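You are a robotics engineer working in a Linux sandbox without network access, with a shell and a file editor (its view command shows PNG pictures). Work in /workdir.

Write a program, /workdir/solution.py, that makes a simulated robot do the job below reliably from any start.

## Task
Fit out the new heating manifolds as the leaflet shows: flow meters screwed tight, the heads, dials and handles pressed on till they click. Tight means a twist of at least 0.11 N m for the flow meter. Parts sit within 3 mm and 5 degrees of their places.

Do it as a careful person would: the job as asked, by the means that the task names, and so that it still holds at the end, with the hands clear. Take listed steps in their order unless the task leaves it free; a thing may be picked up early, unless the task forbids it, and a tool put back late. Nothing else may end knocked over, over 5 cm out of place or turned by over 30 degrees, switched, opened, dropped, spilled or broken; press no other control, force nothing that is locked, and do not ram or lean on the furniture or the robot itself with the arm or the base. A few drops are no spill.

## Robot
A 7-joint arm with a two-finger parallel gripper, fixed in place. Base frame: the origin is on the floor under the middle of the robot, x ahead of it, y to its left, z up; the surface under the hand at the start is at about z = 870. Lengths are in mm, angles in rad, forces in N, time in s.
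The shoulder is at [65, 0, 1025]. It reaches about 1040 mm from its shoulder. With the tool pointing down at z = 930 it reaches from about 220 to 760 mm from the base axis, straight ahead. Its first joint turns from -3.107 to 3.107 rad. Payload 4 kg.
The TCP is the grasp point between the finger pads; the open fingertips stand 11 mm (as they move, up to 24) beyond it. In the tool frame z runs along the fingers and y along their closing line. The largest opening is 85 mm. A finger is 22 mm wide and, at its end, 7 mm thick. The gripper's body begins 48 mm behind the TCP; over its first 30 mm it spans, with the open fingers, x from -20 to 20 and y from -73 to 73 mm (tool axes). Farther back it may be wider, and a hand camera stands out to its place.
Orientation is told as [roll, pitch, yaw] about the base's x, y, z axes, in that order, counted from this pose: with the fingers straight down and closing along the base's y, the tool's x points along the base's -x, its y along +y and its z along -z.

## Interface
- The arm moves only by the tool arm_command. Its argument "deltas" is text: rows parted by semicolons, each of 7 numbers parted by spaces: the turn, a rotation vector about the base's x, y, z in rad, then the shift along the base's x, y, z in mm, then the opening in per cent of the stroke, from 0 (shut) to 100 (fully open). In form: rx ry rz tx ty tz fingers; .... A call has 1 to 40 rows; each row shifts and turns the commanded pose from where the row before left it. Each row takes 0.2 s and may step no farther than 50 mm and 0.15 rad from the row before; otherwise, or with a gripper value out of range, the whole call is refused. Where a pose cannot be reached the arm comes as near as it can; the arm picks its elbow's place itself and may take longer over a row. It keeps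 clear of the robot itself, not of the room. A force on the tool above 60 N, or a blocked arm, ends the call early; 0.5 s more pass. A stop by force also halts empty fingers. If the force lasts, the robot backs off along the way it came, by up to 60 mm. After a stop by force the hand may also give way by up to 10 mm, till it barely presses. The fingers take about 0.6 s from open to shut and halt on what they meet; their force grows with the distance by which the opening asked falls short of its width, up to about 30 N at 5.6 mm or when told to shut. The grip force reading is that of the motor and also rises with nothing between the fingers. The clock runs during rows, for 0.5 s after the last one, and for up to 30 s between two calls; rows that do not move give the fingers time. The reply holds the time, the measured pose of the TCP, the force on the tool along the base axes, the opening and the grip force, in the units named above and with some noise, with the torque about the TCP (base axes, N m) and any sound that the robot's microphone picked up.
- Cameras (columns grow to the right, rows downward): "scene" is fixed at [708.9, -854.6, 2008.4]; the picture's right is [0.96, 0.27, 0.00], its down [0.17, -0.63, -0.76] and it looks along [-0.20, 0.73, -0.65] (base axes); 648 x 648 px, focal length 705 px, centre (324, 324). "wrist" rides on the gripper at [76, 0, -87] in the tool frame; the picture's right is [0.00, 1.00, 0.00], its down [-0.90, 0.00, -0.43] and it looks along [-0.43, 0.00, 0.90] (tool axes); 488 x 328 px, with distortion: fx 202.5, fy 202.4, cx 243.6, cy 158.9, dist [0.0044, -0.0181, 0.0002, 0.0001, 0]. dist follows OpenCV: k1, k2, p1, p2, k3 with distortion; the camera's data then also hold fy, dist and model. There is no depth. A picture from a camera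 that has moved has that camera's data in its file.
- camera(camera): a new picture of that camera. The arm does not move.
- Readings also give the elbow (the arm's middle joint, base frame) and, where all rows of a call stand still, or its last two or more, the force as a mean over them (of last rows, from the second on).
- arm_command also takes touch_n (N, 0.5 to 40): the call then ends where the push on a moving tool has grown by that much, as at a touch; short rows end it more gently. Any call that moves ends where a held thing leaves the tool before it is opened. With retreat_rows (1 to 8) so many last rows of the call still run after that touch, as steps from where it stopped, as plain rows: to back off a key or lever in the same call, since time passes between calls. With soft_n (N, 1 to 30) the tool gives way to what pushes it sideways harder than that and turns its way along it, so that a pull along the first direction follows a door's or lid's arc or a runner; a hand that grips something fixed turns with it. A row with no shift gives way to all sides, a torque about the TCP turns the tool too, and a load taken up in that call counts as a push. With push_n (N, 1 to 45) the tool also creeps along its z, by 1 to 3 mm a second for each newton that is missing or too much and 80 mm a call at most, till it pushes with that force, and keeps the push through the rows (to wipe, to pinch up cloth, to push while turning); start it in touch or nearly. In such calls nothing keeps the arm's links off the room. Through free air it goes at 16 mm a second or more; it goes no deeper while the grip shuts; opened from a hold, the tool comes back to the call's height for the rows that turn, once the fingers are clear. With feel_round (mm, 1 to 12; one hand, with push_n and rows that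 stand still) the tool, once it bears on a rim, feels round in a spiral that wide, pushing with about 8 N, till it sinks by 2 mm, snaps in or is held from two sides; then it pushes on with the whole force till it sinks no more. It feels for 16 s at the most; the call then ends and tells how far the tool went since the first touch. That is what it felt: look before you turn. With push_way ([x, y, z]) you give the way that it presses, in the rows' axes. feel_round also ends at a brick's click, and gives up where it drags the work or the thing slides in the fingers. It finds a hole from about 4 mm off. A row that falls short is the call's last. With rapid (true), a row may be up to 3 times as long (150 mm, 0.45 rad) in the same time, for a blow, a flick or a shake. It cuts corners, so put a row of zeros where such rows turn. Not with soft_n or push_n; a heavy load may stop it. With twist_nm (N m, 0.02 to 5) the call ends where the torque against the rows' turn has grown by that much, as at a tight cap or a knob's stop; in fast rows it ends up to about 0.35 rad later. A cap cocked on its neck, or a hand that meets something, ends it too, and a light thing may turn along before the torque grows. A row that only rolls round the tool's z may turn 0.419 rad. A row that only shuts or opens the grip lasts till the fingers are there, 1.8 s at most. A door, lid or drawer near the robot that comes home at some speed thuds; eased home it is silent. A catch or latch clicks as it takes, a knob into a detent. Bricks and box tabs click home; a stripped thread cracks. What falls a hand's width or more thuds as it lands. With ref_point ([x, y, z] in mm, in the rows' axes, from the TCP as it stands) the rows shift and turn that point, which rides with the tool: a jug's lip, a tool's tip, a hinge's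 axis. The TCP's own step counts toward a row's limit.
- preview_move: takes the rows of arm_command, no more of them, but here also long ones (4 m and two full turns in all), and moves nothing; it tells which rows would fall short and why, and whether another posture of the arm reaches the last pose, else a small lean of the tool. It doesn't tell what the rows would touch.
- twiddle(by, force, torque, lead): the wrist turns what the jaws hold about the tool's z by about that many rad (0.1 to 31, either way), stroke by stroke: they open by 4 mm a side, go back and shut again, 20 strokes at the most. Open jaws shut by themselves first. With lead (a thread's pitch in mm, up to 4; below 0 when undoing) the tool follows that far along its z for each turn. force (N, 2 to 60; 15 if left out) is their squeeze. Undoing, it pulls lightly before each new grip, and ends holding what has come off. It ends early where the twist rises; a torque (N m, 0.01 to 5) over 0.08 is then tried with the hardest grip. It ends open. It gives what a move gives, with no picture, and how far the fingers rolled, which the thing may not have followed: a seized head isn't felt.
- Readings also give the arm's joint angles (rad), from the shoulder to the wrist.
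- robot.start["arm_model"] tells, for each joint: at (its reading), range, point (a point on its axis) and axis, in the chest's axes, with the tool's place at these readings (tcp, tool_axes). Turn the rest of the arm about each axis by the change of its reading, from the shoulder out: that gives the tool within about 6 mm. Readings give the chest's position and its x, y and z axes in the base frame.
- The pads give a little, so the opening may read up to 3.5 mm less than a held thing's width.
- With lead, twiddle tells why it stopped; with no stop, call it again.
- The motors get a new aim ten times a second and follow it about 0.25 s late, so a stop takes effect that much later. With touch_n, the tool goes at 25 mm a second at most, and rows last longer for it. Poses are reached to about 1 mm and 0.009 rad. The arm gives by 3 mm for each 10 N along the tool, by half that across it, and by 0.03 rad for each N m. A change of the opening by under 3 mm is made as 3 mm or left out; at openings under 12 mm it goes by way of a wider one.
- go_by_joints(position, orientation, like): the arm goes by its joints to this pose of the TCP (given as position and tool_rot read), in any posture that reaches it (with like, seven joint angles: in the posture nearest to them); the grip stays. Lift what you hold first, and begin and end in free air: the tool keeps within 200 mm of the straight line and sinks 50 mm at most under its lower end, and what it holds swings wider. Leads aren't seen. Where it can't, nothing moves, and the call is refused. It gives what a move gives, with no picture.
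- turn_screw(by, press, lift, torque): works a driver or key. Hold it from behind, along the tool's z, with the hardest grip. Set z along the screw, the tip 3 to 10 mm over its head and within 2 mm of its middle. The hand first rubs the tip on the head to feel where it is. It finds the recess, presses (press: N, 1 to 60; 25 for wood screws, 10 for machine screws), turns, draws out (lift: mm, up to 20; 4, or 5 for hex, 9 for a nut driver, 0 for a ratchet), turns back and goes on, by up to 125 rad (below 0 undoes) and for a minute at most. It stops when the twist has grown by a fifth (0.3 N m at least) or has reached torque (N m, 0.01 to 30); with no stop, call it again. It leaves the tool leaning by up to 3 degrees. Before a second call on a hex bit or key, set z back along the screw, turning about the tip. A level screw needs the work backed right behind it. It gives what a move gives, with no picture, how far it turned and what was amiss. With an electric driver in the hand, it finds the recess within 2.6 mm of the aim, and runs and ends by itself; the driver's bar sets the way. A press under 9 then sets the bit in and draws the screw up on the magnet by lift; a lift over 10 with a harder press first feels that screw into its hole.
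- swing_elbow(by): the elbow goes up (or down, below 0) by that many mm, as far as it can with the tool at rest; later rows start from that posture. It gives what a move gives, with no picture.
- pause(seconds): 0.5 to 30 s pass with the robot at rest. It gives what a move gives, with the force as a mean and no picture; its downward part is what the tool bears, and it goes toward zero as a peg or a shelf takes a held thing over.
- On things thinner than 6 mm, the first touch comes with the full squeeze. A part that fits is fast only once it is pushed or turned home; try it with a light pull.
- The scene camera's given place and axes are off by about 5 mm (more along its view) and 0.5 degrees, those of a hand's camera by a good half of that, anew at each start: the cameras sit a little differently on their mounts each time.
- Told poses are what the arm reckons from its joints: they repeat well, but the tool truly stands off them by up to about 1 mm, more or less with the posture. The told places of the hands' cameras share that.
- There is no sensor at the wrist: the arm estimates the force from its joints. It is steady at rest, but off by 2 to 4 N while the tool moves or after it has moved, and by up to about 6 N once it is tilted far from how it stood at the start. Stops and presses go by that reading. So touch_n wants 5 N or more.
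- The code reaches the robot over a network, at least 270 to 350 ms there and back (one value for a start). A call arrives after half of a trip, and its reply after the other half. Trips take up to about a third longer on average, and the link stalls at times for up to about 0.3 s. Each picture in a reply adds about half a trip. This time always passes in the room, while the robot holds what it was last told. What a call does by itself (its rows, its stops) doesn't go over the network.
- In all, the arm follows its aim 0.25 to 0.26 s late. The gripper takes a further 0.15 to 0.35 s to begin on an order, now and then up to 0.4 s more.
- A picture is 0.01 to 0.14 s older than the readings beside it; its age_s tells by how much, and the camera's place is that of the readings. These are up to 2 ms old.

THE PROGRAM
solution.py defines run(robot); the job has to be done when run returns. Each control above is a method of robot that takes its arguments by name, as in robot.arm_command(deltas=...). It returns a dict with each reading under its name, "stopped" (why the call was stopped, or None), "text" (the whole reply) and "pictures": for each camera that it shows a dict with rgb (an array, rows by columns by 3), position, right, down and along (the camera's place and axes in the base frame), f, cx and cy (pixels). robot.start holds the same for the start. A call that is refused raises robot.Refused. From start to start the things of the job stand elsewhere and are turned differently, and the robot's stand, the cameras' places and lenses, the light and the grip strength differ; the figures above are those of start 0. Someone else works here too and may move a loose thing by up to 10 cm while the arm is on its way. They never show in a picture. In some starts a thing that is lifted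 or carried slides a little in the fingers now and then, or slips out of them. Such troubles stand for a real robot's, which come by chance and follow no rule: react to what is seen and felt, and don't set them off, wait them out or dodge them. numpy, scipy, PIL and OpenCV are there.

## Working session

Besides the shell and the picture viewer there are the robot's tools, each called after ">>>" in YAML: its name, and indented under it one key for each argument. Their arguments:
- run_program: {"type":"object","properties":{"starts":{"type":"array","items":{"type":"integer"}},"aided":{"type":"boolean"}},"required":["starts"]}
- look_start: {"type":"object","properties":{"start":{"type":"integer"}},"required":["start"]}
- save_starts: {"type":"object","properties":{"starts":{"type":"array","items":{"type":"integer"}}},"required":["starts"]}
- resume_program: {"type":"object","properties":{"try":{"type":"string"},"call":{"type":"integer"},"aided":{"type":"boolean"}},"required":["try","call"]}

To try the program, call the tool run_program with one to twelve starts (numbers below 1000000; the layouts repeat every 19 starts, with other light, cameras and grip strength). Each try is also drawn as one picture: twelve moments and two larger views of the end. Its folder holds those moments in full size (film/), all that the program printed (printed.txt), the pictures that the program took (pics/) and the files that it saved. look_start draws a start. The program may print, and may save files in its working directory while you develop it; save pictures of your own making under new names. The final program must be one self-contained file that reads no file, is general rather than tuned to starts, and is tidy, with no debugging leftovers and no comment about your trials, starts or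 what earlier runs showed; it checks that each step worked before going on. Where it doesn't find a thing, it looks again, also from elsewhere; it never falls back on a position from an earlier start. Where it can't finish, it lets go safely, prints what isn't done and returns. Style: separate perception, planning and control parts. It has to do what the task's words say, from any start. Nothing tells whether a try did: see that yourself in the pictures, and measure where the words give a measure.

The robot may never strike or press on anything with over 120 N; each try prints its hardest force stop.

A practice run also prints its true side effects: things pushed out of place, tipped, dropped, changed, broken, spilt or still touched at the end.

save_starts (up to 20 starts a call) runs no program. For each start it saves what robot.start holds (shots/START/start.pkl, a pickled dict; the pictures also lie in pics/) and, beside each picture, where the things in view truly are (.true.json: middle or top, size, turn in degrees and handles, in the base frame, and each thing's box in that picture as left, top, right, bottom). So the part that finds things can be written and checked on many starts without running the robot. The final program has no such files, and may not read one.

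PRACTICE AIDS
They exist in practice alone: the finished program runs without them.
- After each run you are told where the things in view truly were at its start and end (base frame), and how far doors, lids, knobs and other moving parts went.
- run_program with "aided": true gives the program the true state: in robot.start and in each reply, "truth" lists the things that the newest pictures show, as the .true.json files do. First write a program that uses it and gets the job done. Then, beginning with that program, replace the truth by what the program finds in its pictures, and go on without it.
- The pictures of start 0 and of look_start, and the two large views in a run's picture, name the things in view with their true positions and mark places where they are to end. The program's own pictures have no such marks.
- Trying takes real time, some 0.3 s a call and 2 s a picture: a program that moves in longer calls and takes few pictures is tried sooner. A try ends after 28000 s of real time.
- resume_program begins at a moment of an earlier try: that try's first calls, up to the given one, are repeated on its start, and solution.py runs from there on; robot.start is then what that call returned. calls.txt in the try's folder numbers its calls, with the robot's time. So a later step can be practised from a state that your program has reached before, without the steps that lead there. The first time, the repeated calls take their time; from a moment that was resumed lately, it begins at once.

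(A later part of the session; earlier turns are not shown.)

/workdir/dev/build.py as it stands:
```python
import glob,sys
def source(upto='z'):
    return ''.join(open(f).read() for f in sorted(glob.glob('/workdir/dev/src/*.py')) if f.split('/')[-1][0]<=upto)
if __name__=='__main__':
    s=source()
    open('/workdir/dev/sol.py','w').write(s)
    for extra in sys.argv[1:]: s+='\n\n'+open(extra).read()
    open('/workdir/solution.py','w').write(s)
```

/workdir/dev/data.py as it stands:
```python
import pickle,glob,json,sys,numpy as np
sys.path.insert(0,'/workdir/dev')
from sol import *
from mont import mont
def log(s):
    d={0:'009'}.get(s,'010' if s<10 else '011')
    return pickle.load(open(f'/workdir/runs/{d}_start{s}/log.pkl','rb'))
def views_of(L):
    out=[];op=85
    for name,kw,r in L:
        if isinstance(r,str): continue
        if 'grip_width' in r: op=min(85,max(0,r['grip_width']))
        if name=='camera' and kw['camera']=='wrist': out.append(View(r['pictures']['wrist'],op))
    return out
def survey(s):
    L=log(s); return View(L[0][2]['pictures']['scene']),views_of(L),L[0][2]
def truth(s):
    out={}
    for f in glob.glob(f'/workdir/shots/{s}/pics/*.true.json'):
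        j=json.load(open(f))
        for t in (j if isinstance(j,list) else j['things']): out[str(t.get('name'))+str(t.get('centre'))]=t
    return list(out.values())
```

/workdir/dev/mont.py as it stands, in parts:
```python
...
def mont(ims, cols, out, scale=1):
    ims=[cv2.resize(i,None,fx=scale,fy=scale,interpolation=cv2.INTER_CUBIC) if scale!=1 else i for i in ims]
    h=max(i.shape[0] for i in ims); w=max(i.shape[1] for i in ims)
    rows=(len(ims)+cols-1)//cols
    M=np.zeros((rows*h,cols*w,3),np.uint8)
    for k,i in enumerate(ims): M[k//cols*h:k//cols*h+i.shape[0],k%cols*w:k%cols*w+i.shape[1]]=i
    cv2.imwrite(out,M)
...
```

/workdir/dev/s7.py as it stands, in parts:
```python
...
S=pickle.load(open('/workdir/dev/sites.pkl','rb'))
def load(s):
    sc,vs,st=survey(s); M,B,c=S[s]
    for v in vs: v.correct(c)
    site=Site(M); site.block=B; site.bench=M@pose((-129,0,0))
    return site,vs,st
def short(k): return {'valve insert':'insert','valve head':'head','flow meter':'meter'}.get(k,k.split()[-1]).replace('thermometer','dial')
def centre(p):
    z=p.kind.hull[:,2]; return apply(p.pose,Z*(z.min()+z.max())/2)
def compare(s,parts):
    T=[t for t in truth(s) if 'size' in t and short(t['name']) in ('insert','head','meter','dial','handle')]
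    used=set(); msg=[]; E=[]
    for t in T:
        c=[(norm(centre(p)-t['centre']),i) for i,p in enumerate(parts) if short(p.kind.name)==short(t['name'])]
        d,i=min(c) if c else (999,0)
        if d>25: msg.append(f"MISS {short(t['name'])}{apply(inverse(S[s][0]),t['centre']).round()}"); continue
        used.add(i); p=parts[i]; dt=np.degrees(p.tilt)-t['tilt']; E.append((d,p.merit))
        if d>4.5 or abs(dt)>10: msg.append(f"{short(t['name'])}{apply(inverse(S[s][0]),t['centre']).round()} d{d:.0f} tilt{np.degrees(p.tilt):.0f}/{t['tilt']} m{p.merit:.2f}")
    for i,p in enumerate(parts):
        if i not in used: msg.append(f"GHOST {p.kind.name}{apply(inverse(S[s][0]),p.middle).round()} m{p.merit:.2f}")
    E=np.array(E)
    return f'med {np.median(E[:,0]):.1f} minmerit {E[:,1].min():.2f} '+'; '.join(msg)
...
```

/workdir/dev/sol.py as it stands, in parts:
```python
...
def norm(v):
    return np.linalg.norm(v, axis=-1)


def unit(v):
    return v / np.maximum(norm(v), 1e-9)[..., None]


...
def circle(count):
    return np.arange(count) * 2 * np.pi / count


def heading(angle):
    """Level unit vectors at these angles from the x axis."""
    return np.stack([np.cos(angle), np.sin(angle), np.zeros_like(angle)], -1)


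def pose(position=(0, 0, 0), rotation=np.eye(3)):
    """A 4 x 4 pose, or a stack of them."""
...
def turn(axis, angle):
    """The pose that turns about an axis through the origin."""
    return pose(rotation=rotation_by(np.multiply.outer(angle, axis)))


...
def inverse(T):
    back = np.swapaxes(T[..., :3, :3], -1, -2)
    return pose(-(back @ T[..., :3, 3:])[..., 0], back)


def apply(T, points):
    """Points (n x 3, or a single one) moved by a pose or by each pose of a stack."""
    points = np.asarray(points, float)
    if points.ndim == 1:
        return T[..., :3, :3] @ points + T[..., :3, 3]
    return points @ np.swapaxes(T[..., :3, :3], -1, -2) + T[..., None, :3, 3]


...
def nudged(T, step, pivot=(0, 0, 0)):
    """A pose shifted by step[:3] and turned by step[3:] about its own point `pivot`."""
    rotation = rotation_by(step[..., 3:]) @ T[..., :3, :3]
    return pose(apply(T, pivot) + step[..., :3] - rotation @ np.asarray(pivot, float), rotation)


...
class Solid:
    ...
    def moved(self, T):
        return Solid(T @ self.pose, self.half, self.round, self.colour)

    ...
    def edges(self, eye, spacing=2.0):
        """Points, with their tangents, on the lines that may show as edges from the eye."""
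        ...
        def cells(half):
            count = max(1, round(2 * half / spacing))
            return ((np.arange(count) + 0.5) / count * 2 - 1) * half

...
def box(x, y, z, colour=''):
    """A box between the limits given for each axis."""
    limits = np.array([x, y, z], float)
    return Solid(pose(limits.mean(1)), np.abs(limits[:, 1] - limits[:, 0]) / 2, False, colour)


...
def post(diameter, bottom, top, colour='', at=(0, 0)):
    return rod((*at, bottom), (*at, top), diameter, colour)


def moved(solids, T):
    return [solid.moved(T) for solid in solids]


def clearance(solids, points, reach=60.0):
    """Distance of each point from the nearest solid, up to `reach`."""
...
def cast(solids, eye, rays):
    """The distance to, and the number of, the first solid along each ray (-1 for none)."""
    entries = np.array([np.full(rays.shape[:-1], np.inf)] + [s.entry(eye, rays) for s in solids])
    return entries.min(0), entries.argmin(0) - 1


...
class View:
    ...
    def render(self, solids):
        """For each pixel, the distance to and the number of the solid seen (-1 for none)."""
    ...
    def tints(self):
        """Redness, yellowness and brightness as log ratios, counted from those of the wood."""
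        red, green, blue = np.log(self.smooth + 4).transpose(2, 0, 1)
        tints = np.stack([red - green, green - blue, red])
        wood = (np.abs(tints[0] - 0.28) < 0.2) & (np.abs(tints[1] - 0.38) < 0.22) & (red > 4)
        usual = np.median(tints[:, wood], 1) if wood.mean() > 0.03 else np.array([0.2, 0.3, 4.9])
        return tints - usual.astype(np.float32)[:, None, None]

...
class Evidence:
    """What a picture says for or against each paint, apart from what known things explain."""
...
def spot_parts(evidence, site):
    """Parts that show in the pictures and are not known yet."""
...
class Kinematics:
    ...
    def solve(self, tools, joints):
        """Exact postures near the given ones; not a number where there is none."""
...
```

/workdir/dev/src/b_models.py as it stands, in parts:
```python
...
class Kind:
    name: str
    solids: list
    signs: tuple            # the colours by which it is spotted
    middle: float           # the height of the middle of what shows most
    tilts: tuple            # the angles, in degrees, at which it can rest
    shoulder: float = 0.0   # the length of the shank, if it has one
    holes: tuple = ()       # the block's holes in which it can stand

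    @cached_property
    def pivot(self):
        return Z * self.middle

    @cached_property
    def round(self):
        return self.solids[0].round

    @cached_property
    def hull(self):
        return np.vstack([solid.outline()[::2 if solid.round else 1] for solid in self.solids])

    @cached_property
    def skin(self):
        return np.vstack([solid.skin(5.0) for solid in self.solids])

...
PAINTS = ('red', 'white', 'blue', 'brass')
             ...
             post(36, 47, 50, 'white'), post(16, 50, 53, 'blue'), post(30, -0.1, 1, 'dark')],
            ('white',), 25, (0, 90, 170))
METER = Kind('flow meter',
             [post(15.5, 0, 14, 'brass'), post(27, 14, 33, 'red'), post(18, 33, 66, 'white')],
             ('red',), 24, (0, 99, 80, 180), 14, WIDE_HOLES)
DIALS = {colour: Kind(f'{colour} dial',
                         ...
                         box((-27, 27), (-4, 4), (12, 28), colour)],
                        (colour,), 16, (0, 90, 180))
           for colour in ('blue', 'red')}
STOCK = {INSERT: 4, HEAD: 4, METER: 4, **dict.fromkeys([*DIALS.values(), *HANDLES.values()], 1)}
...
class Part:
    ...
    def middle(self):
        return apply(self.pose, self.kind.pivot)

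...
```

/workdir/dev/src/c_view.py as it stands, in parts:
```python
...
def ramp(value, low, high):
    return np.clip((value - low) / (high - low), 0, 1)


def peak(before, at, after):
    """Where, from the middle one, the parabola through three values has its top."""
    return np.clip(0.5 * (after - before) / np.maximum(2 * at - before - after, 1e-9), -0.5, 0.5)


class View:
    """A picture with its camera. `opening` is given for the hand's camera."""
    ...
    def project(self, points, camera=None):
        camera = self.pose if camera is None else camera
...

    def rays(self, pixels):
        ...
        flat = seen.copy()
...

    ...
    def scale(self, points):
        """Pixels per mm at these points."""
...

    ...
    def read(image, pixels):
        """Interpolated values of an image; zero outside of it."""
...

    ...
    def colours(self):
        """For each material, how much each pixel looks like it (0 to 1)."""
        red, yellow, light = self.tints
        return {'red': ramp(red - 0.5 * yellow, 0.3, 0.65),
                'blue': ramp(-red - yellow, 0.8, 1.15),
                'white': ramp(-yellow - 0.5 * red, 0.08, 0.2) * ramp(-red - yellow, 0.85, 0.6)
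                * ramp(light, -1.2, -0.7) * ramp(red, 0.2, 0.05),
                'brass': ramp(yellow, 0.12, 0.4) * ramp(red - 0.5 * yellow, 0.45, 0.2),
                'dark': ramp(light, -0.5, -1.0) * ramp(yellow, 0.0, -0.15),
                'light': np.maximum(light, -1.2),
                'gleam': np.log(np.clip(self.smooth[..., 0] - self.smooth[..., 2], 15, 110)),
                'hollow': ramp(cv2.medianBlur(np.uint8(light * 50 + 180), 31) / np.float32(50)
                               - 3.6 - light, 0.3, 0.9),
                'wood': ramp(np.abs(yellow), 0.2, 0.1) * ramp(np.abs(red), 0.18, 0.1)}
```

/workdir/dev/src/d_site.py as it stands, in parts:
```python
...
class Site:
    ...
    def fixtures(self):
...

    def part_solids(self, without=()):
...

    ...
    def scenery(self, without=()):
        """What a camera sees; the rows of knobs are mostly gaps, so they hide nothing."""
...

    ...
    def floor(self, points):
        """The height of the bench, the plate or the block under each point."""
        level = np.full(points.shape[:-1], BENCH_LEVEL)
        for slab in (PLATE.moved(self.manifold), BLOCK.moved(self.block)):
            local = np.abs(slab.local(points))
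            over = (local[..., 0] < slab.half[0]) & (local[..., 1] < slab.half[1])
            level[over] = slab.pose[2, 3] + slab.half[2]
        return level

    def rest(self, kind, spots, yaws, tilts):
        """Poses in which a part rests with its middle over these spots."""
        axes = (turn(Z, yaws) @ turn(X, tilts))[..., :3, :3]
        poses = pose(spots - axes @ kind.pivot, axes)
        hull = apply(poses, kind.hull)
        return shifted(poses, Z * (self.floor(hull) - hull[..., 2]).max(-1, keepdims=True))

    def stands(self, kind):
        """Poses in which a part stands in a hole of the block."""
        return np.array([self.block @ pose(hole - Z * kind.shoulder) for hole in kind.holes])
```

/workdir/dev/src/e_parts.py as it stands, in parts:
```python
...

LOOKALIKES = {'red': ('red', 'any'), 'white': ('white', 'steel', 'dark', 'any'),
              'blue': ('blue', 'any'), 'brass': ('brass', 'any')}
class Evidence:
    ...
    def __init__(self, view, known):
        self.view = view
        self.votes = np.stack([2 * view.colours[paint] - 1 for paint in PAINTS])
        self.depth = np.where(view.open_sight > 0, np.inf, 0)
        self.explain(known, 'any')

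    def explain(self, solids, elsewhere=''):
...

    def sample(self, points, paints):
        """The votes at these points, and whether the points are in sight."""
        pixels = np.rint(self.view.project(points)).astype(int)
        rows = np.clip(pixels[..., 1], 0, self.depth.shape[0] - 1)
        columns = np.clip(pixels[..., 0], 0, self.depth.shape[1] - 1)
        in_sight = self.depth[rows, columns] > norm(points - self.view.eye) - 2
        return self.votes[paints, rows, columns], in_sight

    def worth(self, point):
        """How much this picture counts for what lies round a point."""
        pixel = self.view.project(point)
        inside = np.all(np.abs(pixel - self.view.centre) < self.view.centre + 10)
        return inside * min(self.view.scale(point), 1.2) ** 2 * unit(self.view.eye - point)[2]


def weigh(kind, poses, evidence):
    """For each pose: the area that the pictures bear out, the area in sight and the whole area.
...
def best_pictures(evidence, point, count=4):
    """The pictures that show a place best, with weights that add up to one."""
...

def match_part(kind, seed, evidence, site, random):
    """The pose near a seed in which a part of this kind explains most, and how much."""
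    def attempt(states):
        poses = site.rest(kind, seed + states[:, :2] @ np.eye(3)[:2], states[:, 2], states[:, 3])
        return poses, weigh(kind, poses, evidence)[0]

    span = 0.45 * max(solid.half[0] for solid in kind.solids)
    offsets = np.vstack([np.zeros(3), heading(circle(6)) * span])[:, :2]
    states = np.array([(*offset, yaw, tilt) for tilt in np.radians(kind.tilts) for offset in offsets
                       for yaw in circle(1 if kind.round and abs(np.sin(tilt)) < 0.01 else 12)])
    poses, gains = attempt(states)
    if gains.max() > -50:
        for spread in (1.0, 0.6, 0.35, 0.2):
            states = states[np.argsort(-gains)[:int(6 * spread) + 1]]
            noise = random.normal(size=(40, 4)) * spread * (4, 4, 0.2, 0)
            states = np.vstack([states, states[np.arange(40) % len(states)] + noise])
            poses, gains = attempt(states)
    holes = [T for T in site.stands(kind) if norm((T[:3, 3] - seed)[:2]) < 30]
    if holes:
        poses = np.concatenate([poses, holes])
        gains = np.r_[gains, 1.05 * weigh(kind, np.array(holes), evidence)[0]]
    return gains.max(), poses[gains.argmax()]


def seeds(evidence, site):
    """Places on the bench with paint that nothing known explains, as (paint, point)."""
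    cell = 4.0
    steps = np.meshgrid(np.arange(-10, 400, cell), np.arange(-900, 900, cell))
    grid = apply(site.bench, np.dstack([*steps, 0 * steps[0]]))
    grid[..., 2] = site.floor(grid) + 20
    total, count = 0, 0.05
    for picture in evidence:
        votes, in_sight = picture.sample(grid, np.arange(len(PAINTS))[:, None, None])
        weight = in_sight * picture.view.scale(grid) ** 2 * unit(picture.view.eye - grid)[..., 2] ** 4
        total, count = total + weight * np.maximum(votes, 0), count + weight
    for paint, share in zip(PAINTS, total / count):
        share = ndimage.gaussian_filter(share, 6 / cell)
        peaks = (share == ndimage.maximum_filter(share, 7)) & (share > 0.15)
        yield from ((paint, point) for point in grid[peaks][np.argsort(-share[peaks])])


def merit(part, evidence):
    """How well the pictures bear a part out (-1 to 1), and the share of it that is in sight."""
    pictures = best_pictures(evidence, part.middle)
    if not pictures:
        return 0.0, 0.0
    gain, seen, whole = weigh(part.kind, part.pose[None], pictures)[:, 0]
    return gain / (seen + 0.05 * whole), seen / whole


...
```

```bash
cd /workdir && export OMP_NUM_THREADS=1; cat > dev/s8.py <<'E'
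from s7 import *
K={k.name:k for k in STOCK}
acc={}
def add(n,v,m):
    if m.sum()>3: acc.setdefault(n,[]).append(v.tints[:,m].T)
er=lambda m,k=3: cv2.erode(np.uint8(m),np.ones((k,k),np.uint8))>0
for s in range(19):
    site,vs,st=load(s)
    ev=[Evidence(v,site.scenery()) for v in vs]
    T=np.array([t['centre'] for t in truth(s)])
    parts=[p for p in spot_parts(ev,site) if norm(T-centre(p)).min()<3]
    M=site.manifold
    extra=[post(16,0,.1,'stain',(228,200)).moved(M),post(150,0,.1,'mat',(110,510)).moved(M),box((88,110),(-250,80),(0,.1),'shade').moved(M),box((-95,-65),(545,590),(0,30),'tape').moved(M)]
    sol=site.scenery()+extra; names=['' for x in site.scenery()]+[x.colour for x in extra]; names[2]='plate'
    for p in parts:
        sol+=p.solids; ch='_ch' if p.middle[2]>890 and p.kind is METER else ''
        names+=[short(p.kind.name)+'_'+x.colour+ch for x in p.kind.solids]
    for v in vs:
        d,n=v.render(sol)
        for i,nm in enumerate(names):
            if nm: add(nm,v,er((n==i)&(v.open_sight>0)&(d<380),3 if nm!='head_blue' else 1))
for n in sorted(acc):
    a=np.vstack(acc[n]); f=np.c_[a,a[:,0]-.5*a[:,1],-a[:,0]-a[:,1]]
    print('%-16s'%n,' | '.join(' '.join('%5.2f'%x for x in np.percentile(f[:,j],[5,50,95])) for j in range(5)))
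E
echo "                 red | yellow | light | r-.5y | -r-y"; python3 dev/s8.py
```

```text
                 red | yellow | light | r-.5y | -r-y
dial_blue        -0.59 -0.46 -0.12 | -0.82 -0.73 -0.35 | -1.67 -1.13 -0.65 | -0.19 -0.10  0.06 |  0.48  1.19  1.41
dial_brass       -0.09  0.14  0.30 | -0.27  0.32  0.80 | -1.19 -0.40  0.11 | -0.13 -0.03  0.11 | -1.09 -0.47  0.34
dial_red          0.33  0.76  0.98 | -0.25 -0.12  0.13 | -0.93 -0.20  0.15 |  0.37  0.81  1.03 | -0.99 -0.65 -0.14
dial_white       -0.17 -0.13 -0.04 | -0.29 -0.24 -0.19 | -0.36  0.19  0.41 | -0.04 -0.01  0.07 |  0.25  0.36  0.46
handle_blue      -0.62 -0.50 -0.23 | -0.82 -0.77 -0.51 | -1.44 -1.04 -0.73 | -0.21 -0.11  0.02 |  0.74  1.27  1.44
handle_red        0.49  0.87  1.05 | -0.23 -0.14  0.00 | -0.63 -0.16  0.03 |  0.53  0.94  1.11 | -0.96 -0.72 -0.37
head_blue        -0.52 -0.28 -0.08 | -0.77 -0.55 -0.24 | -1.41 -0.69 -0.03 | -0.13 -0.02  0.06 |  0.33  0.83  1.29
head_dark        -0.19 -0.15 -0.06 | -0.29 -0.24 -0.12 | -1.41 -0.78 -0.26 | -0.07 -0.03  0.02 |  0.18  0.39  0.47
head_white       -0.18 -0.14 -0.08 | -0.28 -0.24 -0.16 | -0.29  0.19  0.39 | -0.04 -0.02  0.01 |  0.24  0.37  0.45
insert_brass      0.02  0.19  0.26 |  0.22  0.57  0.87 | -0.59 -0.18  0.31 | -0.20 -0.11 -0.02 | -1.12 -0.76 -0.25
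insert_steel     -0.07  0.03  0.18 | -0.15  0.05  0.53 | -0.60 -0.26  0.15 | -0.12 -0.00  0.05 | -0.71 -0.08  0.21
mat              -0.18 -0.15 -0.14 | -0.31 -0.29 -0.27 | -0.59 -0.51 -0.44 | -0.03 -0.01  0.01 |  0.42  0.44  0.48
meter_brass       0.04  0.25  0.54 |  0.17  0.68  1.38 | -0.80 -0.37  0.19 | -0.27 -0.10  0.07 | -1.88 -0.93 -0.22
meter_brass_ch   -0.08  0.22  0.58 | -0.00  0.60  1.24 | -1.27 -0.45  0.29 | -0.26 -0.10  0.21 | -1.72 -0.84  0.08
meter_red         0.46  0.85  1.00 | -0.26 -0.15  0.06 | -0.70 -0.15  0.11 |  0.52  0.91  1.06 | -0.97 -0.71 -0.28
meter_red_ch      0.31  0.78  0.95 | -0.32 -0.22  0.03 | -1.23 -0.43  0.05 |  0.44  0.88  1.04 | -0.94 -0.57 -0.02
meter_white      -0.21 -0.16 -0.07 | -0.30 -0.25 -0.13 | -0.73 -0.18  0.18 | -0.06 -0.03  0.02 |  0.20  0.41  0.50
meter_white_ch   -0.21 -0.16 -0.08 | -0.32 -0.28 -0.19 | -1.18 -0.66 -0.15 | -0.06 -0.02  0.02 |  0.28  0.44  0.51
plate            -0.25 -0.14  0.13 | -0.39 -0.30  0.15 | -2.37 -1.50 -0.64 | -0.08 -0.01  0.12 | -0.28  0.44  0.63
shade             0.03  0.09  0.17 |  0.01  0.11  0.23 | -1.08 -0.57 -0.26 | -0.01  0.04  0.09 | -0.40 -0.21 -0.06
stain             0.08  0.10  0.12 |  0.39  0.43  0.49 | -0.20 -0.02  0.04 | -0.14 -0.12 -0.10 | -0.60 -0.53 -0.48
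tape             -0.33 -0.12  0.01 | -0.64 -0.25 -0.04 | -1.92 -0.92 -0.41 | -0.03  0.01  0.09 |  0.04  0.37  0.97
```

```bash
cd /workdir && export OMP_NUM_THREADS=1; python3 - <<'E'
s=open('dev/src/c_view.py').read()
s=s.replace("ramp(-red - yellow, 0.8, 1.15)","ramp(-red - yellow, 0.58, 0.88)")
s=s.replace("ramp(-red - yellow, 0.85, 0.6)","ramp(-red - yellow, 0.75, 0.55)").replace("ramp(light, -1.2, -0.7)","ramp(light, -1.3, -0.8)")
s=s.replace("ramp(yellow, 0.12, 0.4)","ramp(yellow, 0.18, 0.42)")
open('dev/src/c_view.py','w').write(s)
s=open('dev/src/b_models.py').read()
s=s.replace("(0, 90, 170))","(90, 0, 170))").replace("(0, 99, 80, 180)","(99, 80, 0, 180)").replace("(colour,), 16, (0, 90, 180))","(colour,), 16, (90, 0, 180))")
s=s.replace("# the angles, in degrees, at which it can rest","# the angles, in degrees, at which it can rest, the usual one first")
open('dev/src/b_models.py','w').write(s)
s=open('dev/src/e_parts.py').read()
s=s.replace('''        return poses, weigh(kind, poses, evidence)[0]
''','''        gain, seen, _ = weigh(kind, poses, evidence)
        return poses, gain - 0.06 * seen * (states[:, 3] != np.radians(kind.tilts[0]))
''')
a=s.index('def merit(')
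s=s[:a]+'''def trace_edges(kind, T, picture, reach):
    """Searches a picture for the edges of a part within `reach` pixels of where they should be.

    Returns points in the part's frame, the normals in the picture, where along
    them the edges are, and how clear each is (0 to 1).
    """
    view, solids = picture.view, moved(kind.solids, T)
    spacing = max(1.5, 2.0 / view.scale(T[:3, 3]))
    points, tangents = map(np.vstack, zip(*[solid.edges(view.eye, spacing) for solid in solids]))
    pixels = view.project(points)
    normals = unit(view.project(points + 0.1 * tangents) - pixels)[:, ::-1] * (1, -1)
    distances = norm(points - view.eye)
    keep = cast(solids, view.eye, unit(points - view.eye))[0] > distances - 0.3
    for side in (-2, 2):
        keep &= picture.depth_at(pixels + side * normals) > distances - 4
    paints = np.array([PAINTS.index(s.colour) if s.colour in PAINTS else -1 for s in solids] + [-1])
    before, after = (paints[cast(solids, view.eye, view.rays(pixels + side * normals))[1]]
                     for side in (-0.5, 0.5))
    keep &= before != after
    points, pixels, normals, before, after = (a[keep] for a in (points, pixels, normals, before, after))

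    steps = np.arange(-reach - 2, reach + 2.1, 0.5)
    lines = pixels[:, None] + steps[:, None] * normals[:, None]
    rgb, shares = view.read(view.smooth, lines), view.read(view.paints, lines)
    shares = np.concatenate([shares, np.zeros_like(shares[..., :1])], -1)
    each = np.arange(len(points))
    fall = shares[each, :, before] - shares[each, :, after]
    fall = (fall[:, :-6] + fall[:, 1:-5] - fall[:, 5:-1] - fall[:, 6:]) / 2
    change = norm(rgb[:, 4:-2] - rgb[:, 2:-4]) / (norm(rgb[:, 3:-3]) + 30)
    steps = steps[3:-3]
    response = change * np.clip(fall + 0.1, 0, 0.7) * np.exp(-0.7 * (steps / reach) ** 2)
    best = response[:, 1:-1].argmax(1) + 1
    found = steps[best] + 0.5 * peak(*(change[each, best + i] for i in (-1, 0, 1)))
    return (apply(inverse(T), points), normals, np.sum(pixels * normals, 1) + found,
            ramp(response[each, best], 0.005, 0.04))


def fit_outline(kind, T, pictures, leeway, axes=np.eye(3), reaches=(4, 3, 2, 1.5)):
    """Fits a part's pose to its edges. Returns the pose and the share of edges that agree.

    `leeway` is how far the pose may be off, along and about the given axes.
    """
    stiffness = np.kron(np.eye(2), axes).T / np.array(leeway)[:, None]
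    probes = np.vstack([np.zeros(6), np.diag([0.1] * 3 + [0.003] * 3)])
    step, agreed = np.zeros(6), 0.0
    for reach in reaches:
        poses = nudged(T, step + probes, kind.pivot)
        misses, clearness = [], []
        for picture in pictures:
            points, normals, places, clear = trace_edges(kind, poses[0], picture, reach)
            misses.append(places - np.sum(picture.view.project(apply(poses, points)) * normals, -1))
            clearness.append(clear)
        misses, clearness = np.hstack(misses), np.hstack(clearness)
        if len(clearness) < 12:
            return T, 0.0
        slopes = ((misses[0] - misses[1:]) / np.diag(probes[1:])[:, None]).T
        change = np.zeros(6)
        for _ in range(5):
            left = misses[0] - slopes @ change
            weights = 0.5 * clearness / (1 + (left / (0.35 * reach)) ** 2)
            change = np.linalg.solve(slopes.T * weights @ slopes + stiffness.T @ stiffness,
                                     slopes.T * weights @ misses[0] - stiffness.T @ stiffness @ step)
        step += change
        agreed = np.mean(clearness * (np.abs(left) < 1))
    return nudged(T, step, kind.pivot), agreed


def fit_resting(kind, T, evidence):
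    """Refines the pose of a part that rests on something."""
    pictures = [picture for _, picture in best_pictures(evidence, apply(T, kind.pivot))]
    if not pictures:
        return T, 0.0
    give = (1.5, 0.06) if len(pictures) > 1 else (0.5, 0.02)
    return fit_outline(kind, T, pictures, (8, 8, give[0], give[1], give[1], 0.3))


def merit(part, evidence):
    """How well the pictures bear a part out (-1 to 1), and the share of it that is in sight."""
    pictures = best_pictures(evidence, part.middle)
    if not pictures:
        return 0.0, 0.0
    gain, seen, whole = weigh(part.kind, part.pose[None], pictures)[:, 0]
    return gain / (seen + 0.05 * whole), seen / whole


def spot_parts(evidence, site):
    """Parts that show in the pictures and are not known yet."""
    random, found = np.random.default_rng(0), []
    for paint, seed in seeds(evidence, site):
        pictures = best_pictures(evidence, seed)
        taken = [solid for part in found for solid in part.solids]
        if not pictures or clearance(taken, seed) < 3:
            continue
        options = [(*match_part(kind, seed, pictures, site, random), kind)
                   for kind in STOCK if paint in kind.signs]
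        gain, T, kind = max(options, key=lambda option: option[0])
        if gain < 20:
            continue
        T, agreed = fit_resting(kind, T, evidence)
        part = Part(kind, T)
        colours, in_sight = merit(part, evidence)
        part.merit = agreed
        part.dbg = (colours, agreed, in_sight, len(pictures))
        core = apply(T, kind.skin)
        buried = np.mean(clearance(site.fixtures() + site.part_solids() + taken, core) < -3)
        if colours > 0.1 and agreed > 0.2 and in_sight > 0.3 and (buried < 0.15 or part.tilt < 0.1):
            found.append(part)
            for picture in evidence:
                picture.explain(part.solids)
    return found
'''
s=s.replace('''        self.votes = np.stack([2 * view.colours[paint] - 1 for paint in PAINTS])''','''        self.votes = 2 * np.moveaxis(view.paints, -1, 0) - 1''')
a=s.index('    def sample(self'); b=s.index('    def worth(')
s=s[:a]+'''    def cells(self, pixels):
        columns, rows = np.moveaxis(np.rint(pixels).astype(int), -1, 0)
        return np.clip(rows, 0, self.depth.shape[0] - 1), np.clip(columns, 0, self.depth.shape[1] - 1)

    def depth_at(self, pixels):
        return self.depth[self.cells(pixels)]

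    def sample(self, points, paints):
        """The votes at these points, and whether the points are in sight."""
        rows, columns = self.cells(self.view.project(points))
        in_sight = self.depth[rows, columns] > norm(points - self.view.eye) - 2
        return self.votes[paints, rows, columns], in_sight

'''+s[b:]
s=s.replace("np.arange(-10, 400, cell), np.arange(-900, 900, cell)","np.arange(-10, 400, cell), np.arange(-800, 620, cell)")
open('dev/src/e_parts.py','w').write(s)
s=open('dev/src/c_view.py').read()
s+='''
    @cached_property
    def paints(self):
        return np.dstack([self.colours[paint] for paint in PAINTS]).astype(np.float32)
'''
open('dev/src/c_view.py','w').write(s)
s=open('dev/s7.py').read()
s=s.replace("m{p.merit:.2f}","{np.round(p.dbg,2)}").replace("d>4.5","d>3.5 or p.merit<.45 or p.dbg[0]<.3")
open('dev/s7.py','w').write(s)
E
python3 dev/build.py; python3 dev/s7.py "range(8)"
```

```text
0 0.6+1.8s med 2.3 minmerit 0.37 insert[-44. 360.  10.] d1 tilt89/79 [0.73 0.74 0.96 4.  ]; meter[-2. 24. 24.] d3 tilt98/99 [0.19 0.73 0.99 3.  ]; head[  53. -474.   19.] d4 tilt90/90 [0.66 0.42 0.98 3.  ]; head[ 151. -448.   19.] d3 tilt93/90 [0.35 0.37 1.   2.  ]; head[ 208. -152.   19.] d5 tilt87/90 [0.47 0.43 0.96 3.  ]; handle[ 220. -529.    7.] d4 tilt88/90 [0.78 0.78 0.95 2.  ]; GHOST valve insert[223. 201.   9.] [0.19 0.24 1.   4.  ]
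1 0.7+1.7s med 1.3 minmerit 0.30 insert[-103.  217.   18.] d1 tilt1/0 [0.16 0.56 0.74 4.  ]; MISS insert[-108.  -13.   18.]; head[ -58. -577.   20.] d12 tilt92/90 [0.23 0.3  0.46 2.  ]; MISS dial[-0. 88. 28.]; MISS handle[  70. -645.    8.]; GHOST blue dial[  71. -633.   20.] [0.43 0.49 1.   1.  ]
2 0.4+1.6s med 1.3 minmerit 0.35 insert[-25. 380.  17.] d2 tilt3/0 [0.28 0.71 1.   4.  ]; MISS insert[-106.  130.   17.]; MISS meter[ 8.  1. 44.]; meter[-114.  280.   12.] d1 tilt99/99 [0.22 0.58 0.95 4.  ]; handle[ 225. -617.    7.] d10 tilt180/90 [0.66 0.35 1.   1.  ]; MISS handle[  24. -660.    7.]; GHOST blue dial[-93. 586.  19.] [0.22 0.23 0.95 2.  ]; GHOST blue dial[  20. -655.   19.] [0.4  0.39 1.   1.  ]
3 0.4+1.8s med 1.2 minmerit 0.71 MISS handle[  18. -369.    7.]; GHOST blue dial[  19. -375.   19.] [0.23 0.45 1.   3.  ]; GHOST valve insert[223. 200.   8.] [0.35 0.26 0.89 4.  ]
4 0.4+1.7s med 1.4 minmerit 0.56 MISS insert[-105.  328.   17.]; insert[-100.  233.   17.] d1 tilt3/0 [0.16 0.56 0.73 4.  ]; meter[ 9. 20. 24.] d3 tilt99/99 [0.26 0.79 0.95 4.  ]; dial[-62. 441.  15.] d4 tilt5/0 [0.57 0.59 1.   2.  ]
5 0.5+1.8s med 1.9 minmerit 0.46 meter[-107.  193.   12.] d4 tilt83/99 [0.21 0.71 0.65 3.  ]; head[ 170. -122.   19.] d5 tilt90/90 [0.67 0.46 0.95 4.  ]; meter[-108.  -39.   12.] d2 tilt97/99 [0.29 0.61 0.86 4.  ]; meter[ 6. 33. 24.] d3 tilt97/99 [0.24 0.83 0.93 4.  ]
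6 0.4+1.6s med 1.1 minmerit 0.34 dial[-33. 171.  25.] d12 tilt8/0 [0.46 0.34 0.98 4.  ]; GHOST valve insert[223. 202.   9.] [0.24 0.22 0.92 4.  ]
7 0.4+1.7s med 1.4 minmerit 0.71 MISS head[-112. -286.   19.]; MISS dial[ 3. 59. 27.]; GHOST red dial[-93. 586.  19.] [0.5 0.3 1.  1. ]; GHOST valve insert[228. 202.  10.] [0.26 0.21 1.   4.  ]
```

```bash
cd /workdir && export OMP_NUM_THREADS=1; cat >> dev/data.py <<'E'
def overlay(v,solids,at,h=40,s=5,extra=()):
    c=v.project(at); A=np.array([[s,0,s*(h-c[0])],[0,s,s*(h-c[1])]])
    im=cv2.warpAffine(np.ascontiguousarray(v.rgb[...,::-1]),A,(2*h*s,2*h*s),flags=cv2.INTER_CUBIC)
    im=np.uint8(np.clip(im*(150/max(np.percentile(im,90),60))*1.2,0,255))
    for ss,col in ((solids,(0,255,0)),(extra,(255,0,255))):
        if not ss: continue
        P=np.vstack([x.edges(v.eye,1.5)[0] for x in ss]); P=P[cast(ss,v.eye,unit(P-v.eye))[0]>norm(P-v.eye)-.3]
        for u in (v.project(P)-c+h)*s: cv2.circle(im,(int(round(u[0])),int(round(u[1]))),0,col,2)
    return im
E
cat > dev/s9.py <<'E'
from s7 import *
site,vs,st=load(1)
L=pickle.load(open('/workdir/runs/005_start1/log.pkl','rb'))
V=[View(r['pictures']['wrist'],85,S[1][2]) for t,r in L][25:]
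ev=[Evidence(v,site.scenery()) for v in V]
parts=spot_parts(ev,site); print(compare(1,parts))
ev=[Evidence(v,site.scenery()) for v in V]
ims=[]
for nm in ('head','handle','dial'):
  for p in [p for p in parts if short(p.kind.name)==nm][:2]:
    pics=sorted([e for e in ev if e.worth(p.middle)>0 and e.sample(p.middle[None]+Z*20,0)[1][0]],key=lambda e:norm(e.view.eye-p.middle))[:2]
    for e in pics: ims.append(overlay(e.view,p.kind and p.solids,p.middle,46,4))
mont(ims,4,'/workdir/dev/a.png')
E
sed -i "s/ramp(light, -1.3, -0.8)/ramp(light, -1.05, -0.55)/" dev/src/c_view.py; sed -i "s/('white', 'steel', 'dark', 'any')/('white', 'steel', 'any')/" dev/src/e_parts.py; python3 dev/build.py; python3 dev/s9.py
```

```text
med 2.0 minmerit 0.26 insert[-103.  217.   18.] d9 tilt90/0 [0.26 0.48 0.56 4.  ]; MISS insert[-108.  -13.   18.]; head[ -69. -336.   20.] d12 tilt91/90 [0.56 0.26 0.74 4.  ]; MISS head[ -22. -478.   20.]; dial[-0. 88. 28.] d12 tilt45/0 [0.41 0.41 0.74 3.  ]; GHOST valve head[  -8. -415.   20.] [0.54 0.8  1.   4.  ]; GHOST blue handle[-97. 596.  16.] [0.29 0.37 0.85 2.  ]
```

View /workdir/dev/a.png

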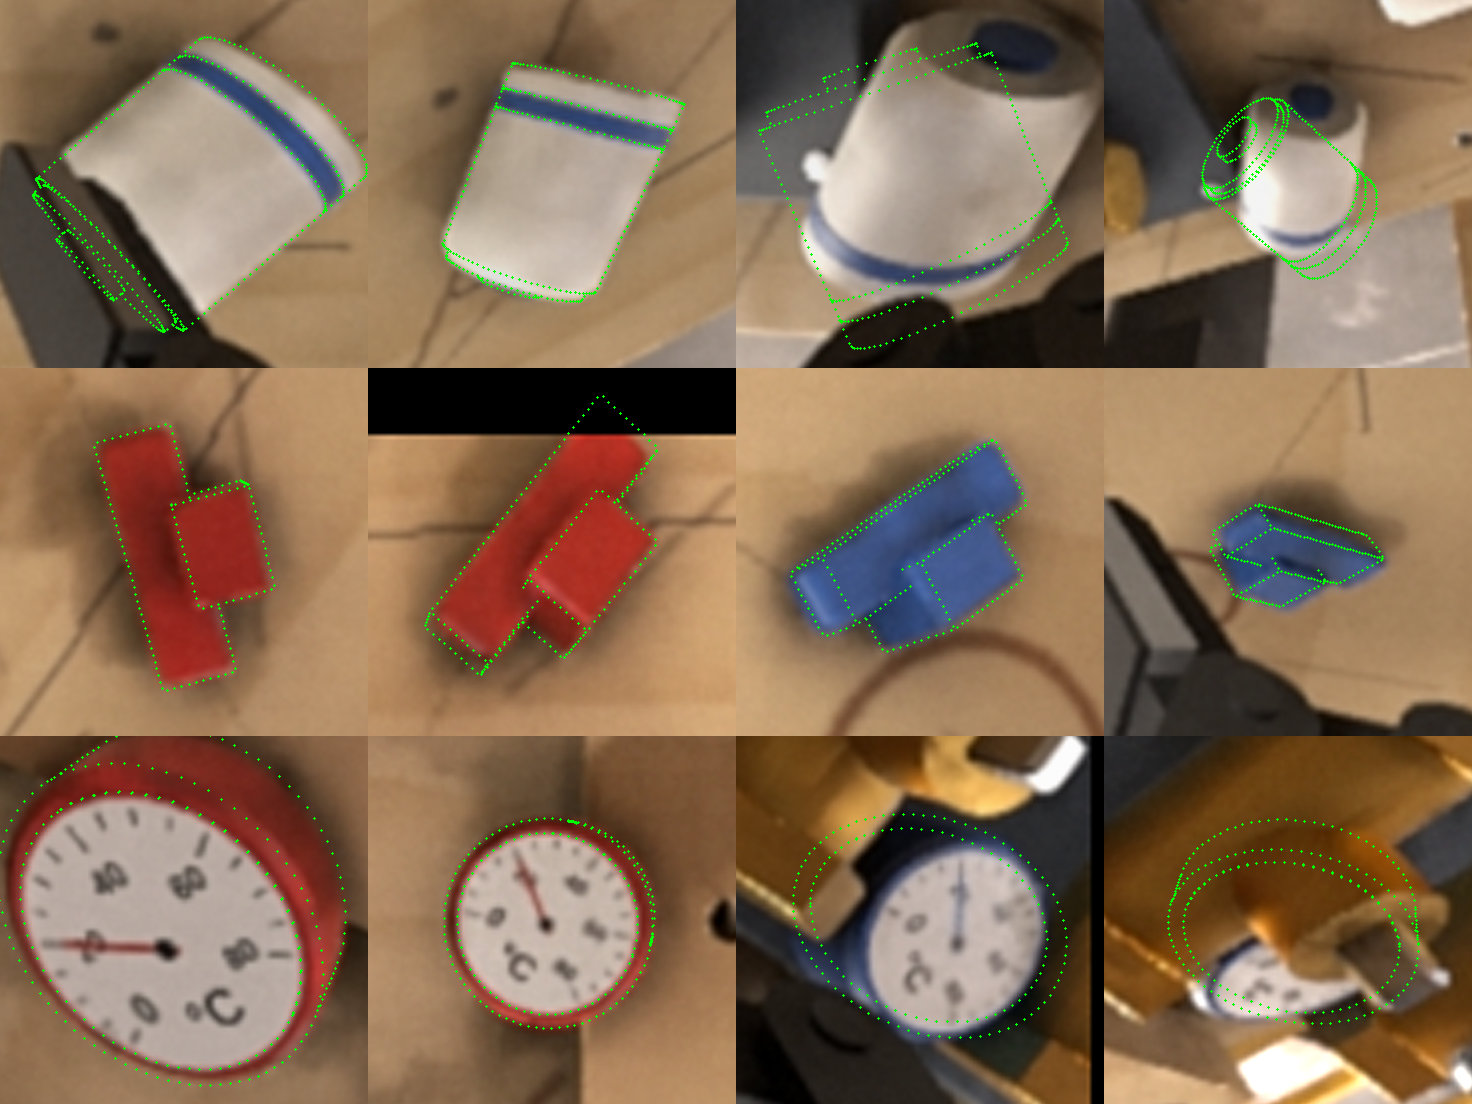

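```bash
cd /workdir && export OMP_NUM_THREADS=1; python3 - <<'E'
s=open('dev/src/d_site.py').read()
a=s.index('    def rest(self'); b=s.index('    def stands(')
s=s[:a]+'''    def rest(self, kind, spots, yaws, tilt):
        """Poses in which a part rests at this tilt with its middle over these spots."""
        leaning = turn(X, tilt) @ pose(-kind.pivot)
        height = self.floor(spots) - apply(leaning, kind.hull)[:, 2].min()
        return pose(spots * (1, 1, 0) + Z * height[..., None]) @ turn(Z, yaws) @ leaning

'''+s[b:]
s=s.replace("level[over] = slab.pose[2, 3] + slab.half[2]","level = np.where(over, slab.pose[2, 3] + slab.half[2], level)")
open('dev/src/d_site.py','w').write(s)
s=open('dev/src/e_parts.py').read()
a=s.index('def match_part('); b=s.index('def seeds(')
s=s[:a]+'''def guess_poses(kinds, seed, pictures, site):
    """The likeliest kinds and rough poses of a part near a seed."""
    random = np.random.default_rng(0)

    def rank(kind, tilt, states):
        poses = site.rest(kind, seed + states * (1, 1, 0), states[:, 2], np.radians(tilt))
        gain, seen, _ = weigh(kind, poses, pictures)
        gain -= 0.05 * seen * (tilt != kind.tilts[0])
        order = np.argsort(-gain)
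        return gain[order[0]], kind, poses[order[0]], tilt, states[order]

    guesses = []
    for kind in kinds:
        size = max(solid.half[0] for solid in kind.solids)
        for tilt in kind.tilts:
            plain = kind.round and tilt % 180 == 0
            rings = ((0.3, 6), (0.6, 12), (0.9, 12)) if plain else ((0.55, 6),)
            offsets = np.vstack([np.zeros(3)] + [heading(circle(n)) * r * size for r, n in rings])
            guesses.append(rank(kind, tilt, np.vstack([offsets + Z * yaw
                                                       for yaw in circle(1 if plain else 12)])))
    for spread in (1.0, 0.8, 0.6, 0.4, 0.25):
        best = max(guess[0] for guess in guesses)
        guesses = [guess for guess in guesses if guess[0] >= best - spread * (0.6 * abs(best) + 100)]
        for i, (_, kind, _, tilt, states) in enumerate(guesses):
            elite = states[:int(6 * spread) + 1]
            noise = random.normal(size=(36, 3)) * spread * (4.5, 4.5, 0.2)
            guesses[i] = rank(kind, tilt, np.vstack([elite, elite[np.arange(36) % len(elite)] + noise]))
    guesses = [guess[:3] for guess in guesses]
    guesses += [(weigh(kind, T[None], pictures)[0, 0], kind, T) for kind in kinds
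                for T in site.stands(kind) if norm((T[:3, 3] - seed)[:2]) < 30]
    guesses.sort(key=lambda guess: -guess[0])
    return [(kind, T) for gain, kind, T in guesses[:3] if gain > max(0.55 * guesses[0][0], 10)]


'''+s[b:]
a=s.index('def merit(')
s=s[:a]+'''def appraise(part, evidence):
    """The area that the pictures bear out, its share of what is in sight, and the share in sight."""
    pictures = best_pictures(evidence, part.middle)
    if not pictures:
        return 0.0, 0.0, 0.0
    gain, seen, whole = weigh(part.kind, part.pose[None], pictures)[:, 0]
    return gain, gain / (seen + 0.05 * whole), seen / whole


def spot_parts(evidence, site):
    """Parts that show in the pictures and are not known yet."""
    found = []
    for paint, seed in seeds(evidence, site):
        pictures = best_pictures(evidence, seed)
        taken = [solid for part in found for solid in part.solids]
        if not pictures or clearance(taken, seed) < 3:
            continue
        options = []
        for kind, T in guess_poses([kind for kind in STOCK if paint in kind.signs], seed, pictures, site):
            part = Part(kind, *fit_resting(kind, T, evidence))
            gain, share, in_sight = appraise(part, evidence)
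            part.dbg = (share, part.merit, in_sight, len(pictures))
            others = site.fixtures() + site.part_solids() + taken
            buried = np.mean(clearance(others, apply(part.pose, kind.skin[kind.skin[:, 2] > 14])) < -3)
            if share > 0.1 and part.merit > 0.2 and in_sight > 0.3 and buried < 0.15:
                options.append((gain * part.merit ** 2, part))
        if options:
            found.append(max(options, key=lambda option: option[0])[1])
            for picture in evidence:
                picture.explain(found[-1].solids)
    return found
'''
open('dev/src/e_parts.py','w').write(s)
E
python3 dev/build.py; (python3 dev/s7.py "range(10)" > /tmp/o1 &  python3 dev/s7.py "range(10,19)" > /tmp/o2; wait); cat /tmp/o1 /tmp/o2
```

```text
0 0.7+3.5s med 2.2 minmerit 0.72 insert[-44. 360.  10.] d1 tilt89/79 [0.72 0.75 0.97 4.  ]; MISS meter[-2. 24. 24.]; handle[ 220. -529.    7.] d4 tilt88/90 [0.78 0.76 0.95 2.  ]; GHOST red handle[ 1. 15. 24.] [0.25 0.53 0.94 3.  ]; GHOST valve insert[ 2. 10. 24.] [0.63 0.58 0.45 3.  ]; GHOST valve insert[224. 201.   9.] [0.19 0.25 1.   4.  ]
1 0.8+2.8s med 1.5 minmerit 0.31 insert[-103.  217.   18.] d6 tilt79/0 [0.35 0.41 0.67 4.  ]; MISS insert[-108.  -13.   18.]; head[ -58. -577.   20.] d12 tilt92/90 [0.23 0.31 0.46 2.  ]; handle[ 177. -458.    8.] d11 tilt179/90 [0.64 0.45 1.   2.  ]; MISS handle[  70. -645.    8.]; GHOST blue dial[  70. -634.   20.] [0.42 0.39 1.   1.  ]; GHOST valve insert[221. 193.  10.] [0.19 0.21 0.93 4.  ]; GHOST valve insert[ 77. 192.  11.] [0.19 0.28 0.37 4.  ]
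2 0.4+2.5s med 1.2 minmerit 0.58 insert[-25. 380.  17.] d2 tilt3/0 [0.23 0.72 1.   4.  ]; MISS insert[-106.  130.   17.]; meter[ 8.  1. 44.] d1 tilt0/0 [0.19 0.92 0.95 4.  ]; meter[-114.  280.   12.] d1 tilt99/99 [0.21 0.58 0.95 4.  ]; MISS handle[  24. -660.    7.]; GHOST blue dial[  20. -655.   19.] [0.4  0.41 1.   1.  ]
3 0.4+3.1s med 1.2 minmerit 0.76 MISS handle[  18. -369.    7.]; GHOST red dial[ -65. -269.   32.] [0.14 0.25 0.37 3.  ]; GHOST blue dial[  20. -376.    7.] [0.15 0.31 1.   4.  ]; GHOST valve insert[221. 193.   9.] [0.34 0.28 0.93 4.  ]
4 0.4+2.9s med 1.8 minmerit 0.28 insert[-105.  328.   17.] d8 tilt79/0 [0.13 0.28 0.7  3.  ]; insert[-100.  233.   17.] d8 tilt90/0 [0.36 0.47 0.65 4.  ]; dial[-62. 441.  15.] d4 tilt5/0 [0.57 0.57 1.   2.  ]; MISS handle[  46. -371.    7.]; GHOST blue dial[  39. -376.   19.] [0.11 0.29 0.93 4.  ]; GHOST valve insert[223. 201.   9.] [0.29 0.23 0.9  4.  ]
5 0.4+3.4s med 1.9 minmerit 0.61 meter[-107.  193.   12.] d4 tilt82/99 [0.18 0.65 0.65 3.  ]; meter[-108.  -39.   12.] d2 tilt97/99 [0.27 0.61 0.86 4.  ]; MISS handle[ -15. -447.    7.]; GHOST blue dial[ -62. -274.   32.] [0.4  0.25 0.37 3.  ]; GHOST blue dial[ -21. -453.    8.] [0.11 0.27 1.   3.  ]
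6 0.4+2.9s med 1.1 minmerit 0.40 dial[-33. 171.  25.] d15 tilt46/0 [0.33 0.4  1.   4.  ]; GHOST valve insert[223. 202.   9.] [0.24 0.22 0.9  4.  ]
7 0.4+3.1s med 1.4 minmerit 0.70 MISS head[-112. -286.   19.]; MISS handle[  80. -492.    7.]; GHOST red dial[-95. 584.  19.] [0.16 0.27 1.   1.  ]; GHOST blue dial[  77. -500.    6.] [0.14 0.27 1.   3.  ]; GHOST blue handle[-104.  567.   15.] [0.2  0.42 0.65 1.  ]; GHOST valve insert[222. 194.   9.] [0.26 0.26 1.   4.  ]
8 0.4+2.6s med 2.2 minmerit 0.70 GHOST valve insert[220. 191.  11.] [0.21 0.23 0.99 3.  ]
9 0.4+2.8s med 1.5 minmerit 0.42 head[ 209. -495.   20.] d3 tilt89/90 [0.71 0.42 0.86 3.  ]; dial[-31. 231.  25.] d4 tilt8/0 [0.73 0.73 0.97 4.  ]; GHOST valve insert[221. 192.  10.] [0.26 0.26 0.91 4.  ]
10 0.7+3.2s med 2.0 minmerit 0.61 insert[-95. 123.  16.] d5 tilt1/0 [0.27 0.67 0.84 2.  ]; meter[73. 54. 23.] d2 tilt99/99 [0.24 0.81 0.88 4.  ]; handle[ 229. -385.    6.] d6 tilt0/90 [0.77 0.61 1.   2.  ]; MISS handle[ -61. -344.    6.]; GHOST red dial[-92. 586.  18.] [0.18 0.31 1.   1.  ]; GHOST valve head[ -54. -259.   32.] [0.29 0.39 0.4  4.  ]; GHOST blue dial[ -60. -351.    6.] [0.22 0.33 0.9  4.  ]; GHOST valve insert[224. 205.   9.] [0.27 0.28 1.   2.  ]
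11 0.7+2.8s med 1.2 minmerit 0.48 insert[-101.   82.   17.] d7 tilt91/0 [0.21 0.48 0.92 3.  ]; meter[-107.  226.   12.] d4 tilt83/99 [0.39 0.54 0.83 4.  ]; MISS meter[-110.    4.   15.]; MISS meter[-113.  153.   12.]; GHOST red dial[-103.   -5.   17.] [0.16 0.33 0.87 4.  ]; GHOST blue dial[ -64. -241.   32.] [0.33 0.29 0.3  2.  ]; GHOST valve insert[225. 200.  11.] [0.19 0.3  0.42 3.  ]; GHOST valve insert[ 75. 184.  10.] [0.28 0.35 0.3  4.  ]
12 0.4+2.5s med 1.9 minmerit 0.57 meter[-72. 100.  24.] d3 tilt83/99 [0.35 0.57 0.71 3.  ]; meter[-2. 22. 24.] d3 tilt99/99 [0.25 0.81 0.92 4.  ]; GHOST valve insert[224. 203.  10.] [0.3  0.24 1.   3.  ]
13 0.4+3.6s med 1.5 minmerit 0.71 insert[-108.  175.   17.] d1 tilt2/0 [0.29 0.71 0.8  4.  ]; dial[ 34. 131.  12.] d2 tilt46/46 [0.21 0.98 0.6  3.  ]; MISS handle[ -39. -602.    7.]; GHOST red dial[ 35. 136.  18.] [0.38 0.37 0.7  4.  ]; GHOST blue dial[ -33. -595.   19.] [0.62 0.66 1.   1.  ]; GHOST valve insert[222. 194.   9.] [0.38 0.26 0.97 4.  ]
14 0.4+2.4s med 1.4 minmerit 0.67 MISS insert[-106.   -2.   17.]; MISS meter[  -8. -145.   24.]; MISS handle[  24. -587.    7.]; GHOST red handle[  -9. -155.   24.] [0.35 0.5  0.76 4.  ]; GHOST red dial[-95. 584.  19.] [0.22 0.27 1.   1.  ]; GHOST blue dial[  21. -590.   19.] [0.59 0.48 1.   1.  ]; GHOST valve insert[223. 202.   9.] [0.18 0.22 1.   3.  ]
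15 0.4+2.7s med 1.0 minmerit 0.55 insert[-100.  330.   17.] d7 tilt90/0 [0.26 0.55 0.73 3.  ]; insert[-93. 115.  17.] d3 tilt1/0 [0.1  0.64 0.95 4.  ]; GHOST red handle[ 179. -275.    7.] [0.79 0.89 0.95 4.  ]; GHOST valve insert[221. 193.   9.] [0.33 0.26 0.93 4.  ]
16 0.4+3.2s med 1.9 minmerit 0.61 insert[-98. -35.  17.] d2 tilt2/0 [0.12 0.61 0.87 4.  ]; MISS dial[-111.   59.   19.]; MISS handle[  43. -529.    7.]; GHOST blue dial[  36. -525.   18.] [0.26 0.37 1.   2.  ]; GHOST valve insert[223. 202.   9.] [0.16 0.21 1.   4.  ]
17 0.4+3.7s med 1.6 minmerit 0.63 insert[-99.  76.  18.] d2 tilt2/0 [0.16 0.63 0.97 4.  ]; insert[-107.  172.   18.] d11 tilt90/0 [0.34 0.66 0.64 3.  ]; MISS handle[ -61. -467.    8.]; GHOST blue dial[ -67. -464.   19.] [0.2  0.3  0.93 3.  ]; GHOST valve insert[222. 199.  12.] [0.27 0.23 0.83 4.  ]; GHOST valve insert[ 77. 196.  11.] [0.33 0.32 0.4  4.  ]
18 0.4+3.2s med 1.7 minmerit 0.66 MISS insert[-99.  61.  18.]; MISS insert[-99. 119.  18.]; MISS head[-125.  -75.   20.]; GHOST blue dial[ -61. -273.   32.] [0.22 0.36 0.38 3.  ]; GHOST valve insert[221. 194.  10.] [0.19 0.23 1.   3.  ]
```

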